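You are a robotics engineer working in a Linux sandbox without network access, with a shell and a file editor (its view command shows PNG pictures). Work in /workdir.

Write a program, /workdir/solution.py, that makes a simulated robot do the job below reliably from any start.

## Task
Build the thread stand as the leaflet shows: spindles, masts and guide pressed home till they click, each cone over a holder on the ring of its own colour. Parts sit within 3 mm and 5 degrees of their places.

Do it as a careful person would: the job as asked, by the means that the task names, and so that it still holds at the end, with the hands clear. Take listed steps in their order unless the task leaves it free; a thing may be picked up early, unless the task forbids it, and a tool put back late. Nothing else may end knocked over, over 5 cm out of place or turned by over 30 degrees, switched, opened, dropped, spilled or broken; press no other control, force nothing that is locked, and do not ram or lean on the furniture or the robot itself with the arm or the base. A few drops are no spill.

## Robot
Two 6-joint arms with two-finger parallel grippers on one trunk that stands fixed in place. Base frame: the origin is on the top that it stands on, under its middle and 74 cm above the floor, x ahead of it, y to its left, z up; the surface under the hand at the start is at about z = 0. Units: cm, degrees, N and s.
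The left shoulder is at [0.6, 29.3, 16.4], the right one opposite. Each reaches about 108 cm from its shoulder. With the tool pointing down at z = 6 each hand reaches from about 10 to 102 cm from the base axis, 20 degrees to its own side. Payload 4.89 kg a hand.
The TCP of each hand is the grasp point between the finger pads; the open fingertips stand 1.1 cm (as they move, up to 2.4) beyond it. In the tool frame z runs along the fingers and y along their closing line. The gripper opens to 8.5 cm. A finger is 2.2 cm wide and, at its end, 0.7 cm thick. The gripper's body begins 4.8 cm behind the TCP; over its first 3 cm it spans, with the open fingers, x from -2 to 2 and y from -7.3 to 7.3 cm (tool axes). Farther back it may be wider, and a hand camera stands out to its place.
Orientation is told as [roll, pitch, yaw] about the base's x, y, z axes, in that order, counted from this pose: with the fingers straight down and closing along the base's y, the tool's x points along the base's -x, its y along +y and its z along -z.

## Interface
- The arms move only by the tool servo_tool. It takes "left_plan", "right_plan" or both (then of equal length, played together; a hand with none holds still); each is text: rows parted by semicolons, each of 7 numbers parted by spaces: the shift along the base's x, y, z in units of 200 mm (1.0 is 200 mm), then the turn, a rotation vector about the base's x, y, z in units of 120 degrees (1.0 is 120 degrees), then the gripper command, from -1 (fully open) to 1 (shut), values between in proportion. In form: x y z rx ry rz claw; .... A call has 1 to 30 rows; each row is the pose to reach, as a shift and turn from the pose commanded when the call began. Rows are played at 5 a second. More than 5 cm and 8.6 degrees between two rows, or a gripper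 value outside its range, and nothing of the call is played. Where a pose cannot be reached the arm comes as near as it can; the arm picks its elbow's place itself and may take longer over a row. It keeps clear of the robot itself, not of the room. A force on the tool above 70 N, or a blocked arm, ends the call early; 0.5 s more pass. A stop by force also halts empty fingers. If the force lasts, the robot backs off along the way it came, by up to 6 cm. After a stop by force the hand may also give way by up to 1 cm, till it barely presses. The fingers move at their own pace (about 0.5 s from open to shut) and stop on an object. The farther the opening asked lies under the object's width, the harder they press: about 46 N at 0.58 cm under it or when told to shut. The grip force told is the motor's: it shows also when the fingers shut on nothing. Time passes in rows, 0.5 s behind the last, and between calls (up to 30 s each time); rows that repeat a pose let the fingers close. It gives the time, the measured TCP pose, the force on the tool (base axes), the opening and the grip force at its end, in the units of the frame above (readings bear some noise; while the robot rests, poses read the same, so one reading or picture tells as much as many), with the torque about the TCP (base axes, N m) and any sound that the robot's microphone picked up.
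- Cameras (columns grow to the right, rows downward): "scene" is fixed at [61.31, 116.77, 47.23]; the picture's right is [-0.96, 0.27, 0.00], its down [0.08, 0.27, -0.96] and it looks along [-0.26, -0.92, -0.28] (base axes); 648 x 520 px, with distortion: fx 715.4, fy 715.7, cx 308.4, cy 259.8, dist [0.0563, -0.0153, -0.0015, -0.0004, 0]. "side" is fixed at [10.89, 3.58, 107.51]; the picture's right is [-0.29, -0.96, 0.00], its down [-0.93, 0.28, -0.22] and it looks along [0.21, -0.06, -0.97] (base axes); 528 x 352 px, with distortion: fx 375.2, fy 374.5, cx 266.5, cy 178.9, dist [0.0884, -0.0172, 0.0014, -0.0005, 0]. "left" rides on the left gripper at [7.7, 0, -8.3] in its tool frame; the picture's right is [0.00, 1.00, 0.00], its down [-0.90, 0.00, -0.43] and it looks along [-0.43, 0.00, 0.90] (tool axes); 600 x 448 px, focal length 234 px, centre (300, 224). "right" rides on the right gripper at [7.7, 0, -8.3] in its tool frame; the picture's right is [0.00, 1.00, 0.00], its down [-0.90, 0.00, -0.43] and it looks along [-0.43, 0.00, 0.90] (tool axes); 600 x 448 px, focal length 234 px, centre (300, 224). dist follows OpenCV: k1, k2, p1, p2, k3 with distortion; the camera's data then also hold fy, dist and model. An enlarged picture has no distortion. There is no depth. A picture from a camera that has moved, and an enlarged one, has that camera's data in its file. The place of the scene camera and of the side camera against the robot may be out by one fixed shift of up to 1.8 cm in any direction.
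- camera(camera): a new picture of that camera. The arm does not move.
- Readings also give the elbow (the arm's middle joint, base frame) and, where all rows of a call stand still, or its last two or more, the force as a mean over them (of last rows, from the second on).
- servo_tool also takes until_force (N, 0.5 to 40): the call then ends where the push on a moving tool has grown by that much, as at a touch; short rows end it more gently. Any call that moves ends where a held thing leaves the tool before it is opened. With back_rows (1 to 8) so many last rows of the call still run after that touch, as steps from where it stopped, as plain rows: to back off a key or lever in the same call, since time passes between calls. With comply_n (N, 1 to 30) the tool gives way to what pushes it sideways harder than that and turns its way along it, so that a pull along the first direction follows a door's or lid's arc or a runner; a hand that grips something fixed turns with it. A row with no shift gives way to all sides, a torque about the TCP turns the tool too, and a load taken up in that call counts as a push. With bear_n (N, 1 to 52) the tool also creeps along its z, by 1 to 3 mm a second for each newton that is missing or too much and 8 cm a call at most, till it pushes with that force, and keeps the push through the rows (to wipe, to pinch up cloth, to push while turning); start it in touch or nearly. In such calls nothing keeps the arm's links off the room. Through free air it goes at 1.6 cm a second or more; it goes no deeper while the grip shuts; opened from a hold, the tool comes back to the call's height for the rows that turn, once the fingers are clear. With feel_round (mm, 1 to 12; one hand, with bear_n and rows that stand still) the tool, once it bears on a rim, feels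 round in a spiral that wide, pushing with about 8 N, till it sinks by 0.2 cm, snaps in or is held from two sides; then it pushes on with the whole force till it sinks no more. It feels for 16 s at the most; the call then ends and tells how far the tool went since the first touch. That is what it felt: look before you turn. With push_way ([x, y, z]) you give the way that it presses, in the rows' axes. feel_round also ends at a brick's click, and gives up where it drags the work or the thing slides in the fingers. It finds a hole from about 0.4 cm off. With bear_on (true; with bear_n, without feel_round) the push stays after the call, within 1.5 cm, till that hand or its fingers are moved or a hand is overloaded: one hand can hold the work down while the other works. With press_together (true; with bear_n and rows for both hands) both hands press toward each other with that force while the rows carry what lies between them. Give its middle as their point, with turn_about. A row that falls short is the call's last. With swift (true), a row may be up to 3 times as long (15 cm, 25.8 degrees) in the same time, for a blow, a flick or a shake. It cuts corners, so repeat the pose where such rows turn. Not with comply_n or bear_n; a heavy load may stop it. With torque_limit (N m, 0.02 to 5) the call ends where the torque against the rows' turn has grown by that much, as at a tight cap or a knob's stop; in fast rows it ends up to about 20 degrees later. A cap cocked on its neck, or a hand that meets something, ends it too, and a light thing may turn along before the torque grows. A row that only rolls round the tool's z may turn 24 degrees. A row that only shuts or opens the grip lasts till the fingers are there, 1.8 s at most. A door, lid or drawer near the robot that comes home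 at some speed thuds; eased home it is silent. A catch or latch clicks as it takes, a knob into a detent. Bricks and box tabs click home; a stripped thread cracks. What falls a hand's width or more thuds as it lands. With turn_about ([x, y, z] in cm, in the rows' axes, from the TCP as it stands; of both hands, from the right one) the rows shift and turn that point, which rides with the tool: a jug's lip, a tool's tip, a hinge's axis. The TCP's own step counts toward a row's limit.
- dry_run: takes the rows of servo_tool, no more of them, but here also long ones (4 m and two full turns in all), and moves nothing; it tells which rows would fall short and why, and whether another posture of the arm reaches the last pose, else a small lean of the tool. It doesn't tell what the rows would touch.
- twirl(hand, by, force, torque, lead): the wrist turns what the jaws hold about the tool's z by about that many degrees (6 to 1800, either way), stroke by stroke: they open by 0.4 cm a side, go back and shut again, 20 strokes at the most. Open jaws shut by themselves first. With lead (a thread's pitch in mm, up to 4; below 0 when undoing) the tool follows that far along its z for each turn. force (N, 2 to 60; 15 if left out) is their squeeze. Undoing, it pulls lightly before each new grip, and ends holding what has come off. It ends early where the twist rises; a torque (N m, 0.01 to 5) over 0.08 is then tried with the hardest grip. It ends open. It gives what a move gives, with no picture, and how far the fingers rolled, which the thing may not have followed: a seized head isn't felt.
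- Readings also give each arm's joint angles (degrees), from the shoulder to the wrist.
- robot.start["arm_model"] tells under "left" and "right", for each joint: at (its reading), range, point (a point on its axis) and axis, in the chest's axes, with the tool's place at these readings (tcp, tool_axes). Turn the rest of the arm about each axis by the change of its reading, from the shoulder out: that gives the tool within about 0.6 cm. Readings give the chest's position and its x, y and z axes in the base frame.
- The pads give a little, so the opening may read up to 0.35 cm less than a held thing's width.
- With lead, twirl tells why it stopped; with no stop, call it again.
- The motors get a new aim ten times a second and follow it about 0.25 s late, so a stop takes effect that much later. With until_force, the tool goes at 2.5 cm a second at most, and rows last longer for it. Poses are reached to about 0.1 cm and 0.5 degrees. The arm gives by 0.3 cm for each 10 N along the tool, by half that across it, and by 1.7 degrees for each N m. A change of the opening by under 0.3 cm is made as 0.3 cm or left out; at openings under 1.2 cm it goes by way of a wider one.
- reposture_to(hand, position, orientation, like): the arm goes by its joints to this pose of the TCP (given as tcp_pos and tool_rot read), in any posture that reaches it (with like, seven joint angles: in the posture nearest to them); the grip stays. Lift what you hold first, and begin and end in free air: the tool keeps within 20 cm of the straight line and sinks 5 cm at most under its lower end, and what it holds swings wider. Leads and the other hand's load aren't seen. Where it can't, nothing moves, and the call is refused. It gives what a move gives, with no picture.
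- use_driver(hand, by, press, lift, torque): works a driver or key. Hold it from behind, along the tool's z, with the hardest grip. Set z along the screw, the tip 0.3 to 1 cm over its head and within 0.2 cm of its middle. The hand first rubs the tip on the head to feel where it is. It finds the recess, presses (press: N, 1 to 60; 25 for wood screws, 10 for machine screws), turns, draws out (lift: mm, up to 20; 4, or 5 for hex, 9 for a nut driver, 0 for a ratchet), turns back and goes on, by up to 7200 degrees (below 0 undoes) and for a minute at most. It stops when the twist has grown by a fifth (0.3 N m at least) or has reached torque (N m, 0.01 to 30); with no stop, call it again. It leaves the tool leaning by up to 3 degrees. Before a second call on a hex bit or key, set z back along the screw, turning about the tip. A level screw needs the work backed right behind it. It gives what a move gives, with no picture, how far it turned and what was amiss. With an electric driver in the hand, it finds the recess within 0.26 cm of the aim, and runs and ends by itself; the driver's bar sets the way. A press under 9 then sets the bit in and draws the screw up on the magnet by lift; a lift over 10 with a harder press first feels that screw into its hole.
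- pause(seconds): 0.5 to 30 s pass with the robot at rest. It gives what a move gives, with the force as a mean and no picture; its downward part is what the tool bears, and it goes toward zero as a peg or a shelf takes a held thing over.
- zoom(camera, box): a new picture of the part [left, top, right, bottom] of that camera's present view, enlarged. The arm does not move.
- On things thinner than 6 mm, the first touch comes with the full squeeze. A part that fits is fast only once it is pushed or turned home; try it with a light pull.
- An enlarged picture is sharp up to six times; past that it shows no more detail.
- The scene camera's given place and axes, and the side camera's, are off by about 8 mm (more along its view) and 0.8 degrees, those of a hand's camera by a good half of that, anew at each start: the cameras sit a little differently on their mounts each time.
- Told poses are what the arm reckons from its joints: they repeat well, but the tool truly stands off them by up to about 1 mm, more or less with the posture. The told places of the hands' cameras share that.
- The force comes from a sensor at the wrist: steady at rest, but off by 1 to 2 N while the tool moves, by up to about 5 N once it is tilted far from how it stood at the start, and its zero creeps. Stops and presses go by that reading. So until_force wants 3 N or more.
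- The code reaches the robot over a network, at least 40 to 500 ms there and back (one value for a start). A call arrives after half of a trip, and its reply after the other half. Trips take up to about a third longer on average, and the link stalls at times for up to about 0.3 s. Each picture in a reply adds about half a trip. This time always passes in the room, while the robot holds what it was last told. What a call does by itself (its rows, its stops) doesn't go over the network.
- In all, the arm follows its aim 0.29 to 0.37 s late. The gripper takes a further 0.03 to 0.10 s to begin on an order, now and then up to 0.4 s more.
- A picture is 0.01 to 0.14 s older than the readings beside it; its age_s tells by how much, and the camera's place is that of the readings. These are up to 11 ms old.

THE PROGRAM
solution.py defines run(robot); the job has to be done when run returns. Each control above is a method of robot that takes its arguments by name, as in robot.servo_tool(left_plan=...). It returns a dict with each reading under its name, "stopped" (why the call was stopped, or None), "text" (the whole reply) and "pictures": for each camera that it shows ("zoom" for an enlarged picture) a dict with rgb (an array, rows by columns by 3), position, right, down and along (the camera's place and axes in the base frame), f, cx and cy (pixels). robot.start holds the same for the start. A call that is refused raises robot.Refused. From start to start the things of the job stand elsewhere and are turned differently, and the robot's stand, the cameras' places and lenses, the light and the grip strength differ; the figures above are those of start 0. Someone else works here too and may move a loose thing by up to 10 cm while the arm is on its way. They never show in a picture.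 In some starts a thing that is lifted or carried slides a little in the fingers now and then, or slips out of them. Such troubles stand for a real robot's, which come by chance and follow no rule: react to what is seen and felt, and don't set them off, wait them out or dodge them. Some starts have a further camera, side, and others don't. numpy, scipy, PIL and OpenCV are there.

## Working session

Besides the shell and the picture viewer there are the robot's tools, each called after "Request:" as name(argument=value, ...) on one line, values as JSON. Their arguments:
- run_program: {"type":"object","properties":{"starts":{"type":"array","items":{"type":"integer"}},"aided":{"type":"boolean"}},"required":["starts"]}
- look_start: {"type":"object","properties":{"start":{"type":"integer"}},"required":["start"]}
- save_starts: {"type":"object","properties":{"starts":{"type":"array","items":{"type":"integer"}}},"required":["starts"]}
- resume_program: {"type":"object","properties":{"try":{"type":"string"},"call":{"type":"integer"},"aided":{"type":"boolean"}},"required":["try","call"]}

Start 0 reads:
t: 0.0
left_tcp_pos: [55.75, 6.31, 34.94]
left_tool_rot: [0.0, 0.0, 0.0]
left_force: [0.0, 0.0, 0.0]
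left_torque: [0.0, 0.0, 0.0]
left_opening: 8.5
left_finger_force: 0.1
left_joint angles: [23.0, 14.4, 0.0, 73.2, 87.7, 90.0, 23.0]
left_elbow: [15.51, 37.18, 57.6]
right_tcp_pos: [50.33, -39.47, 31.6]
right_tool_rot: [-0.1, 0.0, 0.1]
right_force: [0.0, 0.0, 0.0]
right_torque: [0.0, 0.0, 0.0]
right_opening: 8.5
right_finger_force: 0.0
right_joint angles: [-14.3, -9.2, 0.0, 103.0, 93.8, 90.1, -14.3]
right_elbow: [-0.4, -39.6, 58.4]
chest position: [0.02, -0.01, 16.41]
chest axes: [[1.0, 0.0004, 0.0], [-0.0004, 1.0, 0.0], [0.0, 0.0, 1.0]]
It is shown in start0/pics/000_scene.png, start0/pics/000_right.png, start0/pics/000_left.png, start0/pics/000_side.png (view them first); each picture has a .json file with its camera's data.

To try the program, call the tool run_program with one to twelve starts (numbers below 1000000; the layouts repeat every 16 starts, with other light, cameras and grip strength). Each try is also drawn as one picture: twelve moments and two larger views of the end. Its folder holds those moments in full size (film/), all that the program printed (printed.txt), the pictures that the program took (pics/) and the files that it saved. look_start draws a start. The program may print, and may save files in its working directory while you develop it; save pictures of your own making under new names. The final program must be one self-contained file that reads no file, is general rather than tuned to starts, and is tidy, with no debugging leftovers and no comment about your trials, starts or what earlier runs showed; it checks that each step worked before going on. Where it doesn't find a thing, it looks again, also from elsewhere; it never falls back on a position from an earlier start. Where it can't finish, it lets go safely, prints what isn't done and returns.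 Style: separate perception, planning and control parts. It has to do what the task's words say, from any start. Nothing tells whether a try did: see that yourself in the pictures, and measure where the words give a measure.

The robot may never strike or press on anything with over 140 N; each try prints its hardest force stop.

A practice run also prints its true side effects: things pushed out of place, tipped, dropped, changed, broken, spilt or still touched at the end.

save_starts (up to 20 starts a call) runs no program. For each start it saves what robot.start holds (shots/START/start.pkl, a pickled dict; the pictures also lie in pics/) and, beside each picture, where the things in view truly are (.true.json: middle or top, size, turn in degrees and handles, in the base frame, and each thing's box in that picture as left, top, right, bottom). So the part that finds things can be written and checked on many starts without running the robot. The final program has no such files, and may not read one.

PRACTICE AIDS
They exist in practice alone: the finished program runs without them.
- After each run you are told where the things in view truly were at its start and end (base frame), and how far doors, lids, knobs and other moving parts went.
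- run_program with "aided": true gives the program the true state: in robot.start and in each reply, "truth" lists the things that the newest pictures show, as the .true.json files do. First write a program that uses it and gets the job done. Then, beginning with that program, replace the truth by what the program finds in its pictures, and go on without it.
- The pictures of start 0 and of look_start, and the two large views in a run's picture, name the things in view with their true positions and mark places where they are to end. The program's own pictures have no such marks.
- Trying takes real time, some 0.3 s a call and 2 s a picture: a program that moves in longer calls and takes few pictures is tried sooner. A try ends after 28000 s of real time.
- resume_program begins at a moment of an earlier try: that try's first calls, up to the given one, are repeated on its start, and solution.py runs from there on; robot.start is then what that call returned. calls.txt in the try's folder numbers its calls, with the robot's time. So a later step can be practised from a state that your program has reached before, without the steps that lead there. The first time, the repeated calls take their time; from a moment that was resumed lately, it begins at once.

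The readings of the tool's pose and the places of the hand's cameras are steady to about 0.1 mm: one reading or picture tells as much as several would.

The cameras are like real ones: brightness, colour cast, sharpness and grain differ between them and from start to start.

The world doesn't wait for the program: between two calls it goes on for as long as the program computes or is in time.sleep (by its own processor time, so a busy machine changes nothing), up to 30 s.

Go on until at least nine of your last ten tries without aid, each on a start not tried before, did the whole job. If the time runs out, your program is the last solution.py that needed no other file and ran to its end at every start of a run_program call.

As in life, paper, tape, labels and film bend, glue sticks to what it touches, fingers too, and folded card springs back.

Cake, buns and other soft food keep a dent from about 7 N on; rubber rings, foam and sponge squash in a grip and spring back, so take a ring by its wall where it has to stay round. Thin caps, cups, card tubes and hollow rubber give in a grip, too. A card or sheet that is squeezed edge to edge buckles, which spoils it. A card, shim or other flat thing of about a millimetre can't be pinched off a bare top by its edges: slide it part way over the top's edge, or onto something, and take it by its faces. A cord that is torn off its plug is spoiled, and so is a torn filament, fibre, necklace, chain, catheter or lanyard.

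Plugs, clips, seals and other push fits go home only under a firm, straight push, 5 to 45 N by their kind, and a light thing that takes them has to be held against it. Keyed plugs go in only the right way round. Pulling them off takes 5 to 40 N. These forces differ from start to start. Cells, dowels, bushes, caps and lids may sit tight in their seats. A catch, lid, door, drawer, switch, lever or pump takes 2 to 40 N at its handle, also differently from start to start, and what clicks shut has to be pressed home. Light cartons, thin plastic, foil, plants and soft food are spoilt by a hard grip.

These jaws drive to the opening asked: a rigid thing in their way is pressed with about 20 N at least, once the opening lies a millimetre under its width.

```bash
cd /workdir; ls -laR . | head -50; for f in start0/pics/*.json; do echo $f; cat $f; echo; done; nproc; python3 -c "import cv2, scipy, numpy; print(cv2.__version__, scipy.__version__, numpy.__version__)"; pip list 2>/dev/null
```

```text
.:
total 16
drwxr-xr-x  4 agent agent 4096 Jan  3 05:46 .
drwxr-xr-x 22 root  root  4096 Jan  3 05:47 ..
drwxr-xr-x  2 agent agent 4096 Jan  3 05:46 pics
drwxr-xr-x  3 agent agent 4096 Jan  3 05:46 start0

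./pics:
total 8
drwxr-xr-x 2 agent agent 4096 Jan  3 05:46 .
drwxr-xr-x 4 agent agent 4096 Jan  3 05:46 ..

./start0:
total 12
drwxr-xr-x 3 agent agent 4096 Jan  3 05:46 .
drwxr-xr-x 4 agent agent 4096 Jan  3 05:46 ..
drwxr-xr-x 2 agent agent 4096 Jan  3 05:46 pics

./start0/pics:
total 1580
drwxr-xr-x 2 agent agent   4096 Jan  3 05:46 .
drwxr-xr-x 3 agent agent   4096 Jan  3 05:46 ..
-rw-r--r-- 1 agent agent    193 Jan  1  1970 000_left.json
-rw-r--r-- 1 agent agent 360820 Jan  1  1970 000_left.png
-rw-r--r-- 1 agent agent    194 Jan  1  1970 000_right.json
-rw-r--r-- 1 agent agent 400855 Jan  1  1970 000_right.png
-rw-r--r-- 1 agent agent    276 Jan  1  1970 000_scene.json
-rw-r--r-- 1 agent agent 519328 Jan  1  1970 000_scene.png
-rw-r--r-- 1 agent agent    275 Jan  1  1970 000_side.json
-rw-r--r-- 1 agent agent 306620 Jan  1  1970 000_side.png
start0/pics/000_left.json
{"position": [48.06, 6.16, 43.15], "right": [-0.0003, 1.0, -0.0022], "down": [0.9026, 0.0012, 0.4305], "along": [0.4305, -0.0018, -0.9026], "f": 234.0, "cx": 300.0, "cy": 224.0, "age_s": 0.023}
start0/pics/000_right.json
{"position": [42.61, -39.49, 40.1], "right": [-0.0006, 1.0, -0.0039], "down": [0.9027, 0.0023, 0.4305], "along": [0.4305, -0.0033, -0.9027], "f": 234.0, "cx": 300.0, "cy": 224.0, "age_s": 0.013}
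start0/pics/000_scene.json
{"position": [61.31, 116.77, 47.23], "right": [-0.9621, 0.2726, 0.0], "down": [0.0752, 0.2652, -0.9613], "along": [-0.2621, -0.9248, -0.2757], "f": 715.4, "cx": 308.4, "cy": 259.8, "fy": 715.7, "dist": [0.0563, -0.0153, -0.0015, -0.0004, 0], "model": "radial", "age_s": 0.032}
start0/pics/000_side.json
{"position": [10.89, 3.58, 107.51], "right": [-0.2883, -0.9575, 0.0], "down": [-0.9334, 0.2811, -0.2229], "along": [0.2134, -0.0643, -0.9748], "f": 375.2, "cx": 266.5, "cy": 178.9, "fy": 374.5, "dist": [0.0884, -0.0172, 0.0014, -0.0005, 0], "model": "radial", "age_s": 0.015}
2
4.12.0 1.16.1 2.3.5
```

View /workdir/start0/pics/000_scene.png

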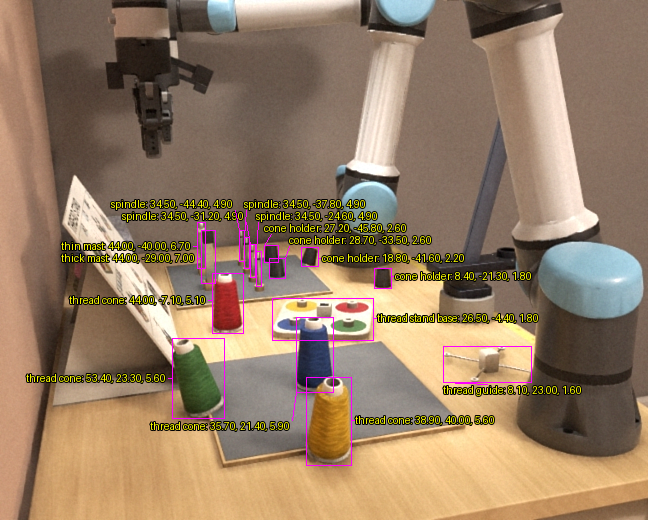

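View /workdir/start0/pics/000_right.png

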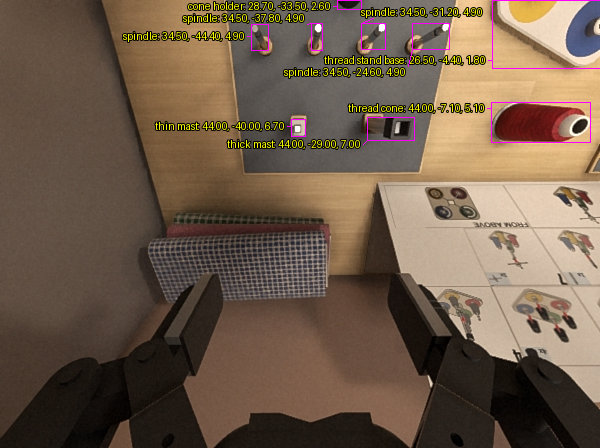

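View /workdir/start0/pics/000_left.png

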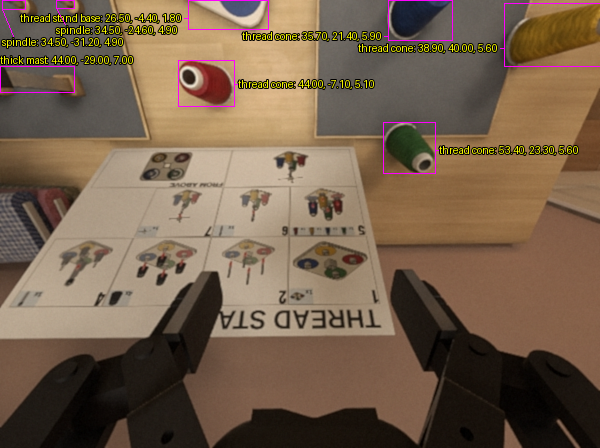

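View /workdir/start0/pics/000_side.png

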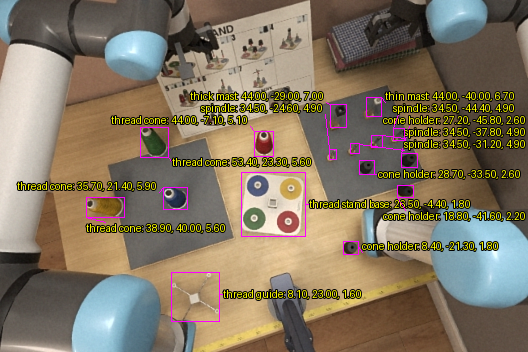

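Request:
save_starts(starts=[0,1,2,3,4,5,6,7,8,9,10,11,12,13,14,15,16,17,18,19])

```text
shots/0: start.pkl, pics/000_scene.true.json, pics/000_right.true.json, pics/000_left.true.json, pics/000_side.true.json
shots/1: start.pkl, pics/000_scene.true.json, pics/000_right.true.json, pics/000_left.true.json, pics/000_side.true.json
shots/2: start.pkl, pics/000_scene.true.json, pics/000_right.true.json, pics/000_left.true.json, pics/000_side.true.json
shots/3: start.pkl, pics/000_scene.true.json, pics/000_right.true.json, pics/000_left.true.json, pics/000_side.true.json
shots/4: start.pkl, pics/000_scene.true.json, pics/000_right.true.json, pics/000_left.true.json, pics/000_side.true.json
shots/5: start.pkl, pics/000_scene.true.json, pics/000_right.true.json, pics/000_left.true.json, pics/000_side.true.json
shots/6: start.pkl, pics/000_scene.true.json, pics/000_right.true.json, pics/000_left.true.json, pics/000_side.true.json
shots/7: start.pkl, pics/000_scene.true.json, pics/000_right.true.json, pics/000_left.true.json, pics/000_side.true.json
shots/8: start.pkl, pics/000_scene.true.json, pics/000_right.true.json, pics/000_left.true.json, pics/000_side.true.json
shots/9: start.pkl, pics/000_scene.true.json, pics/000_right.true.json, pics/000_left.true.json, pics/000_side.true.json
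shots/10: start.pkl, pics/000_scene.true.json, pics/000_right.true.json, pics/000_left.true.json, pics/000_side.true.json
shots/11: start.pkl, pics/000_scene.true.json, pics/000_right.true.json, pics/000_left.true.json, pics/000_side.true.json
shots/12: start.pkl, pics/000_scene.true.json, pics/000_right.true.json, pics/000_left.true.json, pics/000_side.true.json
shots/13: start.pkl, pics/000_scene.true.json, pics/000_right.true.json, pics/000_left.true.json, pics/000_side.true.json
shots/14: start.pkl, pics/000_scene.true.json, pics/000_right.true.json, pics/000_left.true.json, pics/000_side.true.json
shots/15: start.pkl, pics/000_scene.true.json, pics/000_right.true.json, pics/000_left.true.json, pics/000_side.true.json
shots/16: start.pkl, pics/000_scene.true.json, pics/000_right.true.json, pics/000_left.true.json, pics/000_side.true.json
shots/17: start.pkl, pics/000_scene.true.json, pics/000_right.true.json, pics/000_left.true.json, pics/000_side.true.json
shots/18: start.pkl, pics/000_scene.true.json, pics/000_right.true.json, pics/000_left.true.json, pics/000_side.true.json
shots/19: start.pkl, pics/000_scene.true.json, pics/000_right.true.json, pics/000_left.true.json, pics/000_side.true.json
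```

```bash
cd /workdir; ls shots/0 shots/0/pics; cat shots/0/pics/000_side.true.json; echo; python3 -c "
import pickle
d=pickle.load(open('shots/0/start.pkl','rb'))
for k,v in d.items():
    if k!='pictures': print(k,':',v)
for k,v in d['pictures'].items():
    print(k,{a:(b if a!='rgb' else b.shape) for a,b in v.items()})
for i in range(20):
    d=pickle.load(open(f'shots/{i}/start.pkl','rb'))
    print(i,d['left_tcp_pos'],d['right_tcp_pos'],d['chest position'],[(k,v['rgb'].shape,v['position'],v['f']) for k,v in d['pictures'].items()])
"
```

```text
shots/0:
pics
start.pkl

shots/0/pics:
000_left.json
000_left.png
000_left.true.json
000_right.json
000_right.png
000_right.true.json
000_scene.json
000_scene.png
000_scene.true.json
000_side.json
000_side.png
000_side.true.json
{"time_s": 0.0, "things": [{"name": "thread stand base", "centre": [26.5, -4.4, 1.8], "size": [17.2, 17.2, 3.6], "yaw": -23.0, "tilt": 0, "foot_top_z": [0.0, 3.6], "box": [241, 172, 305, 236]}, {"name": "cone holder", "centre": [8.4, -21.3, 1.8], "size": [3.6, 3.6, 3.6], "yaw": 81.0, "tilt": 0, "foot_top_z": [0.0, 3.6], "box": [343, 241, 358, 254]}, {"name": "thread cone", "centre": [44.0, -7.1, 5.1], "size": [5.6, 5.6, 10.2], "yaw": 35.0, "tilt": 0, "foot_top_z": [0.0, 10.2], "box": [254, 131, 273, 156]}, {"name": "cone holder", "centre": [28.7, -33.5, 2.6], "size": [3.6, 3.6, 3.6], "yaw": 144.0, "tilt": 0, "foot_top_z": [0.8, 4.4], "box": [359, 160, 374, 174]}, {"name": "thread cone", "centre": [38.9, 40.0, 5.6], "size": [5.6, 5.6, 10.2], "yaw": 120.0, "tilt": 13, "foot_top_z": [-0.2, 11.4], "box": [86, 197, 124, 217]}, {"name": "cone holder", "centre": [18.8, -41.6, 2.2], "size": [3.6, 3.6, 3.6], "yaw": 33.0, "tilt": 16, "foot_top_z": [-0.2, 4.7], "box": [397, 185, 413, 197]}, {"name": "thread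 cone", "centre": [35.7, 21.4, 5.9], "size": [5.6, 5.6, 10.2], "yaw": 170.0, "tilt": 0, "foot_top_z": [0.8, 11.0], "box": [163, 187, 187, 209]}, {"name": "cone holder", "centre": [27.2, -45.8, 2.6], "size": [3.6, 3.6, 3.6], "yaw": 110.0, "tilt": 0, "foot_top_z": [0.8, 4.4], "box": [401, 153, 417, 167]}, {"name": "thread cone", "centre": [53.4, 23.3, 5.6], "size": [5.6, 5.6, 10.2], "yaw": -102.0, "tilt": 14, "foot_top_z": [-0.1, 11.4], "box": [140, 127, 168, 157]}, {"name": "spindle", "centre": [34.5, -24.6, 4.9], "size": [0.8, 0.8, 8.2], "yaw": 90.0, "tilt": 0, "foot_top_z": [0.8, 9.0], "box": [329, 149, 336, 159]}, {"name": "spindle", "centre": [34.5, -31.2, 4.9], "size": [0.8, 0.8, 8.2], "yaw": 90.0, "tilt": 0, "foot_top_z": [0.8, 9.0], "box": [350, 143, 359, 153]}, {"name": "spindle", "centre": [34.5, -37.8, 4.9], "size": [0.8, 0.8, 8.2], "yaw": 90.0, "tilt": 0, "foot_top_z": [0.8, 9.0], "box": [371, 135, 382, 147]}, {"name": "spindle", "centre": [34.5, -44.4, 4.9], "size": [0.8, 0.8, 8.2], "yaw": 90.0, "tilt": 0, "foot_top_z": [0.8, 9.0], "box": [393, 128, 404, 140]}, {"name": "thick mast", "centre": [44.0, -29.0, 7.0], "size": [2.2, 2.2, 12.4], "yaw": -90.0, "tilt": 0, "foot_top_z": [0.8, 13.2], "box": [330, 104, 346, 127]}, {"name": "thin mast", "centre": [44.0, -40.0, 6.7], "size": [1.6, 1.6, 11.8], "yaw": -90.0, "tilt": 0, "foot_top_z": [0.8, 12.6], "box": [366, 97, 381, 116]}, {"name": "thread guide", "centre": [8.1, 23.0, 1.6], "size": [10.8, 10.8, 3.1], "yaw": -91.0, "tilt": 0, "foot_top_z": [0.0, 3.1], "box": [171, 272, 219, 321]}]}
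stopped : None
text : t: 0.0
left_tcp_pos: [55.75, 6.31, 34.94]
left_tool_rot: [0.0, 0.0, 0.0]
left_force: [0.0, 0.0, 0.0]
left_torque: [0.0, 0.0, 0.0]
left_opening: 8.5
left_finger_force: 0.1
left_joint angles: [23.0, 14.4, 0.0, 73.2, 87.7, 90.0, 23.0]
left_elbow: [15.51, 37.18, 57.6]
right_tcp_pos: [50.33, -39.47, 31.6]
right_tool_rot: [-0.1, 0.0, 0.1]
right_force: [0.0, 0.0, 0.0]
right_torque: [0.0, 0.0, 0.0]
right_opening: 8.5
right_finger_force: 0.0
right_joint angles: [-14.3, -9.2, 0.0, 103.0, 93.8, 90.1, -14.3]
right_elbow: [-0.4, -39.6, 58.4]
chest position: [0.02, -0.01, 16.41]
chest axes: [[1.0, 0.0004, 0.0], [-0.0004, 1.0, 0.0], [0.0, 0.0, 1.0]]
t : 0.0
left_tcp_pos : [55.75, 6.31, 34.94]
left_tool_rot : [0.0, 0.0, 0.0]
left_force : [0.0, 0.0, 0.0]
left_torque : [0.0, 0.0, 0.0]
left_opening : 8.5
left_finger_force : 0.1
left_joint angles : [23.0, 14.4, 0.0, 73.2, 87.7, 90.0, 23.0]
left_elbow : [15.51, 37.18, 57.6]
right_tcp_pos : [50.33, -39.47, 31.6]
right_tool_rot : [-0.1, 0.0, 0.1]
right_force : [0.0, 0.0, 0.0]
right_torque : [0.0, 0.0, 0.0]
right_opening : 8.5
right_finger_force : 0.0
right_joint angles : [-14.3, -9.2, 0.0, 103.0, 93.8, 90.1, -14.3]
right_elbow : [-0.4, -39.6, 58.4]
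chest position : [0.02, -0.01, 16.41]
chest axes : [[1.0, 0.0004, 0.0], [-0.0004, 1.0, 0.0], [0.0, 0.0, 1.0]]
arm_model : {'left': {'at': [23.02, 14.43, 0.0, 73.25, 87.7, 89.98, 23.02], 'range': [[-170.0, 170.0], [-95.0, 112.0], [0.0, 0.0], [2.0, 164.0], [-66.0, 273.0], [-170.0, 170.0], [-175.0, 175.0]], 'point': [[6.0, 42.0, 0.0], [0.6, 29.3, 0.0], [0.6, 29.3, 0.0], [15.48, 37.21, 41.16], [51.52, 21.89, 42.75], [46.56, 10.21, 42.75], [55.76, 6.29, 32.75]], 'axis': [[0.0, 0.0, -1.0], [0.3911, 0.9203, 0.0], [0.0, 0.0, 0.0], [0.3911, 0.9203, 0.0], [-0.3911, -0.9203, 0.0], [0.9203, -0.3911, 0.0004], [-0.0002, 0.0004, 1.0]], 'slides': [False, False, False, False, False, False, False], 'tcp': [55.77, 6.29, 18.55], 'tool_axes': [[-1.0, 0.0001, -0.0002], [0.0001, 1.0, -0.0004], [0.0002, -0.0004, -1.0]]}, 'right': {'at': [-14.25, -9.22, 0.0, 102.96, 93.78, 90.12, -14.28], 'range': [[-170.0, 170.0], [-95.0, 112.0], [0.0, 0.0], [2.0, 164.0], [-66.0, 273.0], [-170.0, 170.0], [-175.0, 175.0]], 'point': [[6.0, -42.0, 0.0], [9.4, -28.62, 0.0], [9.4, -28.62, 0.0], [-0.43, -39.64, 41.95], [37.48, -49.28, 39.4], [40.61, -36.97, 39.4], [50.3, -39.45, 29.4]], 'axis': [[0.0, 0.0, 1.0], [0.2462, 0.9692, 0.0], [0.0, 0.0, 0.0], [0.2462, 0.9692, 0.0], [-0.2462, -0.9692, 0.0], [-0.9692, 0.2462, -0.0006], [0.0001, -0.0022, -1.0]], 'slides': [False, False, False, False, False, False, False], 'tcp': [50.31, -39.48, 15.2], 'tool_axes': [[-1.0, -0.0005, -0.0001], [-0.0005, 1.0, -0.0022], [0.0001, -0.0022, -1.0]]}}
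scene {'position': array([ 61.31, 116.77,  47.23]), 'right': array([-0.9621,  0.2726,  0.    ]), 'down': array([ 0.0752,  0.2652, -0.9613]), 'along': array([-0.2621, -0.9248, -0.2757]), 'f': 715.4, 'cx': 308.4, 'cy': 259.8, 'fy': 715.7, 'dist': array([ 0.0563, -0.0153, -0.0015, -0.0004,  0.    ]), 'model': 'radial', 'age_s': 0.032, 'rgb': (520, 648, 3)}
right {'position': array([ 42.61, -39.49,  40.1 ]), 'right': array([-6.0e-04,  1.0e+00, -3.9e-03]), 'down': array([0.9027, 0.0023, 0.4305]), 'along': array([ 0.4305, -0.0033, -0.9027]), 'f': 234.0, 'cx': 300.0, 'cy': 224.0, 'age_s': 0.013, 'rgb': (448, 600, 3)}
left {'position': array([48.06,  6.16, 43.15]), 'right': array([-3.0e-04,  1.0e+00, -2.2e-03]), 'down': array([0.9026, 0.0012, 0.4305]), 'along': array([ 0.4305, -0.0018, -0.9026]), 'f': 234.0, 'cx': 300.0, 'cy': 224.0, 'age_s': 0.023, 'rgb': (448, 600, 3)}
side {'position': array([ 10.89,   3.58, 107.51]), 'right': array([-0.2883, -0.9575,  0.    ]), 'down': array([-0.9334,  0.2811, -0.2229]), 'along': array([ 0.2134, -0.0643, -0.9748]), 'f': 375.2, 'cx': 266.5, 'cy': 178.9, 'fy': 374.5, 'dist': array([ 0.0884, -0.0172,  0.0014, -0.0005,  0.    ]), 'model': 'radial', 'age_s': 0.015, 'rgb': (352, 528, 3)}
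0 [55.75, 6.31, 34.94] [50.33, -39.47, 31.6] [0.02, -0.01, 16.41] [('scene', (520, 648, 3), array([ 61.31, 116.77,  47.23]), 715.4), ('right', (448, 600, 3), array([ 42.61, -39.49,  40.1 ]), 234.0), ('left', (448, 600, 3), array([48.06,  6.16, 43.15]), 234.0), ('side', (352, 528, 3), array([ 10.89,   3.58, 107.51]), 375.2)]
1 [54.98, 11.29, 26.17] [50.78, -31.63, 25.33] [0.0, 0.0, 16.39] [('scene', (520, 648, 3), array([ 60.07, 125.75,  40.79]), 715.4), ('right', (448, 600, 3), array([ 43.06, -31.67,  33.84]), 234.0), ('left', (448, 600, 3), array([47.28, 11.15, 34.37]), 234.0), ('side', (352, 528, 3), array([  8.21, -26.18, 102.34]), 423.0)]
2 [58.27, 25.08, 25.91] [52.32, -34.37, 30.25] [0.0, -0.0, 16.4] [('scene', (520, 648, 3), array([58.78, 88.16, 31.35]), 715.4), ('right', (448, 600, 3), array([ 44.62, -34.45,  38.77]), 234.0), ('left', (448, 600, 3), array([50.56, 24.93, 34.11]), 234.0), ('side', (352, 528, 3), array([ -4.01,  -4.55, 102.36]), 421.8)]
3 [49.34, 26.78, 32.2] [62.17, -18.43, 26.51] [0.01, 0.01, 16.4] [('scene', (520, 648, 3), array([49.75, 90.06, 46.49]), 632.4), ('right', (448, 600, 3), array([ 54.48, -18.51,  35.02]), 234.0), ('left', (448, 600, 3), array([41.64, 26.64, 40.42]), 234.0), ('side', (352, 528, 3), array([ 10.94,   6.67, 107.46]), 307.4)]
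4 [54.79, 12.11, 27.83] [55.91, -30.73, 26.68] [-0.0, 0.01, 16.41] [('scene', (520, 648, 3), array([ 29.76, 124.51,  38.04]), 715.4), ('right', (448, 600, 3), array([ 48.2 , -30.82,  35.17]), 234.0), ('left', (448, 600, 3), array([47.1 , 11.97, 36.04]), 234.0), ('side', (352, 528, 3), array([ 7.98, 73.59, 67.04]), 468.5)]
5 [65.42, 21.59, 27.55] [52.62, -19.46, 34.81] [0.01, 0.0, 16.39] [('scene', (520, 648, 3), array([30.22, 88.64, 49.35]), 612.1), ('right', (448, 600, 3), array([ 44.89, -19.49,  43.35]), 234.0), ('left', (448, 600, 3), array([57.71, 21.46, 35.75]), 234.0), ('side', (352, 528, 3), array([  3.08, -10.49, 104.64]), 304.0)]
6 [55.15, 10.26, 27.13] [67.86, -37.57, 27.62] [-0.0, 0.03, 16.4] [('scene', (520, 648, 3), array([ 49.26, 123.01,  71.43]), 715.4), ('right', (448, 600, 3), array([ 60.15, -37.62,  36.11]), 234.0), ('left', (448, 600, 3), array([47.47, 10.12, 35.32]), 234.0), ('side', (352, 528, 3), array([  9.01,   5.7 , 111.73]), 376.4)]
7 [58.25, 25.04, 30.45] [61.92, -20.78, 29.09] [-0.0, 0.0, 16.4] [('scene', (520, 648, 3), array([27.3 , 94.79, 55.14]), 651.1), ('right', (448, 600, 3), array([ 54.22, -20.84,  37.58]), 234.0), ('left', (448, 600, 3), array([50.56, 24.91, 38.65]), 234.0), ('side', (352, 528, 3), array([ -7.03,   6.38, 105.16]), 411.7)]
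8 [54.37, 13.79, 24.24] [63.7, -24.52, 25.76] [0.0, 0.02, 16.39] [('scene', (520, 648, 3), array([19.3 , 85.02, 42.19]), 700.2), ('right', (448, 600, 3), array([ 55.99, -24.59,  34.26]), 234.0), ('left', (448, 600, 3), array([46.65, 13.64, 32.42]), 234.0), ('side', (352, 528, 3), array([  8.3 ,   7.48, 105.05]), 404.7)]
9 [65.05, 18.88, 26.11] [53.01, -29.17, 28.4] [0.01, 0.0, 16.4] [('scene', (520, 648, 3), array([ 7.4 , 87.57, 47.44]), 666.7), ('right', (448, 600, 3), array([ 45.31, -29.23,  36.92]), 234.0), ('left', (448, 600, 3), array([57.3 , 18.75, 34.32]), 234.0), ('side', (352, 528, 3), array([  6.6 , -10.81, 106.  ]), 370.9)]
10 [56.89, 17.57, 32.19] [57.72, -34.66, 33.75] [0.01, -0.01, 16.39] [('scene', (520, 648, 3), array([55.17, 76.13, 52.9 ]), 647.0), ('right', (448, 600, 3), array([ 49.99, -34.74,  42.26]), 234.0), ('left', (448, 600, 3), array([49.17, 17.42, 40.37]), 234.0), ('side', (352, 528, 3), array([  6.65,  27.37, 102.51]), 326.0)]
11 [38.64, -3.99, 33.45] [26.18, -63.71, 33.86] [-0.01, 0.01, 16.41] [('scene', (520, 648, 3), array([61.26, 70.62, 49.1 ]), 620.4), ('right', (448, 600, 3), array([ 18.46, -63.76,  42.37]), 234.0), ('left', (448, 600, 3), array([30.96, -4.14, 41.61]), 234.0), ('side', (352, 528, 3), array([-6.83, 70.82, 57.43]), 468.5)]
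12 [53.99, 15.27, 27.39] [58.07, -32.61, 28.25] [-0.01, 0.0, 16.39] [('scene', (520, 648, 3), array([24.14, 84.73, 44.15]), 715.4), ('right', (448, 600, 3), array([ 50.37, -32.68,  36.76]), 234.0), ('left', (448, 600, 3), array([46.27, 15.11, 35.57]), 234.0), ('side', (352, 528, 3), array([ 11.91,   0.47, 105.98]), 416.0)]
13 [64.29, 7.61, 26.98] [49.62, -41.9, 24.36] [-0.01, -0.01, 16.39] [('scene', (520, 648, 3), array([ 32.17, 114.09,  69.47]), 715.4), ('right', (448, 600, 3), array([ 41.91, -42.01,  32.87]), 234.0), ('left', (448, 600, 3), array([56.6 ,  7.45, 35.19]), 234.0), ('side', (352, 528, 3), array([ -8.  , -34.22, 133.32]), 424.3)]
14 [53.56, 16.77, 26.65] [64.84, -43.38, 25.61] [-0.01, -0.0, 16.4] [('scene', (520, 648, 3), array([15.46, 97.46, 39.21]), 715.4), ('right', (448, 600, 3), array([ 57.12, -43.43,  34.11]), 234.0), ('left', (448, 600, 3), array([45.84, 16.62, 34.87]), 234.0), ('side', (352, 528, 3), array([ -5.3 ,  12.67, 111.4 ]), 433.0)]
15 [47.36, -1.94, 27.75] [44.54, -60.4, 25.42] [-0.0, -0.01, 16.41] [('scene', (520, 648, 3), array([ 59.18, 107.92,  60.13]), 715.4), ('right', (448, 600, 3), array([ 36.84, -60.47,  33.94]), 234.0), ('left', (448, 600, 3), array([39.65, -2.07, 35.94]), 234.0), ('side', (352, 528, 3), array([ -6.19, -13.36, 145.7 ]), 468.5)]
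16 [55.9, 4.52, 28.46] [51.08, -50.47, 29.01] [-0.0, -0.0, 16.4] [('scene', (520, 648, 3), array([59.17, 85.26, 40.6 ]), 715.4), ('right', (448, 600, 3), array([ 43.37, -50.5 ,  37.5 ]), 234.0), ('left', (448, 600, 3), array([48.22,  4.38, 36.67]), 234.0), ('side', (352, 528, 3), array([  5.13, -24.21, 108.48]), 468.5)]
17 [53.82, 15.86, 33.91] [50.55, -24.3, 32.85] [-0.01, -0.0, 16.41] [('scene', (520, 648, 3), array([22.14, 90.4 , 51.32]), 644.3), ('right', (448, 600, 3), array([ 42.86, -24.38,  41.35]), 234.0), ('left', (448, 600, 3), array([46.11, 15.69, 42.11]), 234.0), ('side', (352, 528, 3), array([ 10.77, -14.  , 106.39]), 402.1)]
18 [63.44, 26.06, 32.02] [48.06, -28.93, 34.32] [-0.01, 0.01, 16.38] [('scene', (520, 648, 3), array([-8.95,  0.96, 81.5 ]), 248.8), ('right', (448, 600, 3), array([ 40.35, -28.98,  42.83]), 234.0), ('left', (448, 600, 3), array([55.74, 25.91, 40.23]), 234.0), ('side', (352, 528, 3), array([ 26.68, -11.42, 109.09]), 272.7)]
19 [57.58, 28.66, 27.94] [66.66, -23.82, 27.41] [0.01, 0.0, 16.41] [('scene', (520, 648, 3), array([33.7 , 96.29, 41.54]), 715.4), ('right', (448, 600, 3), array([ 58.94, -23.87,  35.92]), 234.0), ('left', (448, 600, 3), array([49.9 , 28.48, 36.05]), 234.0), ('side', (352, 528, 3), array([ 10.39,   2.9 , 108.59]), 275.2)]
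```

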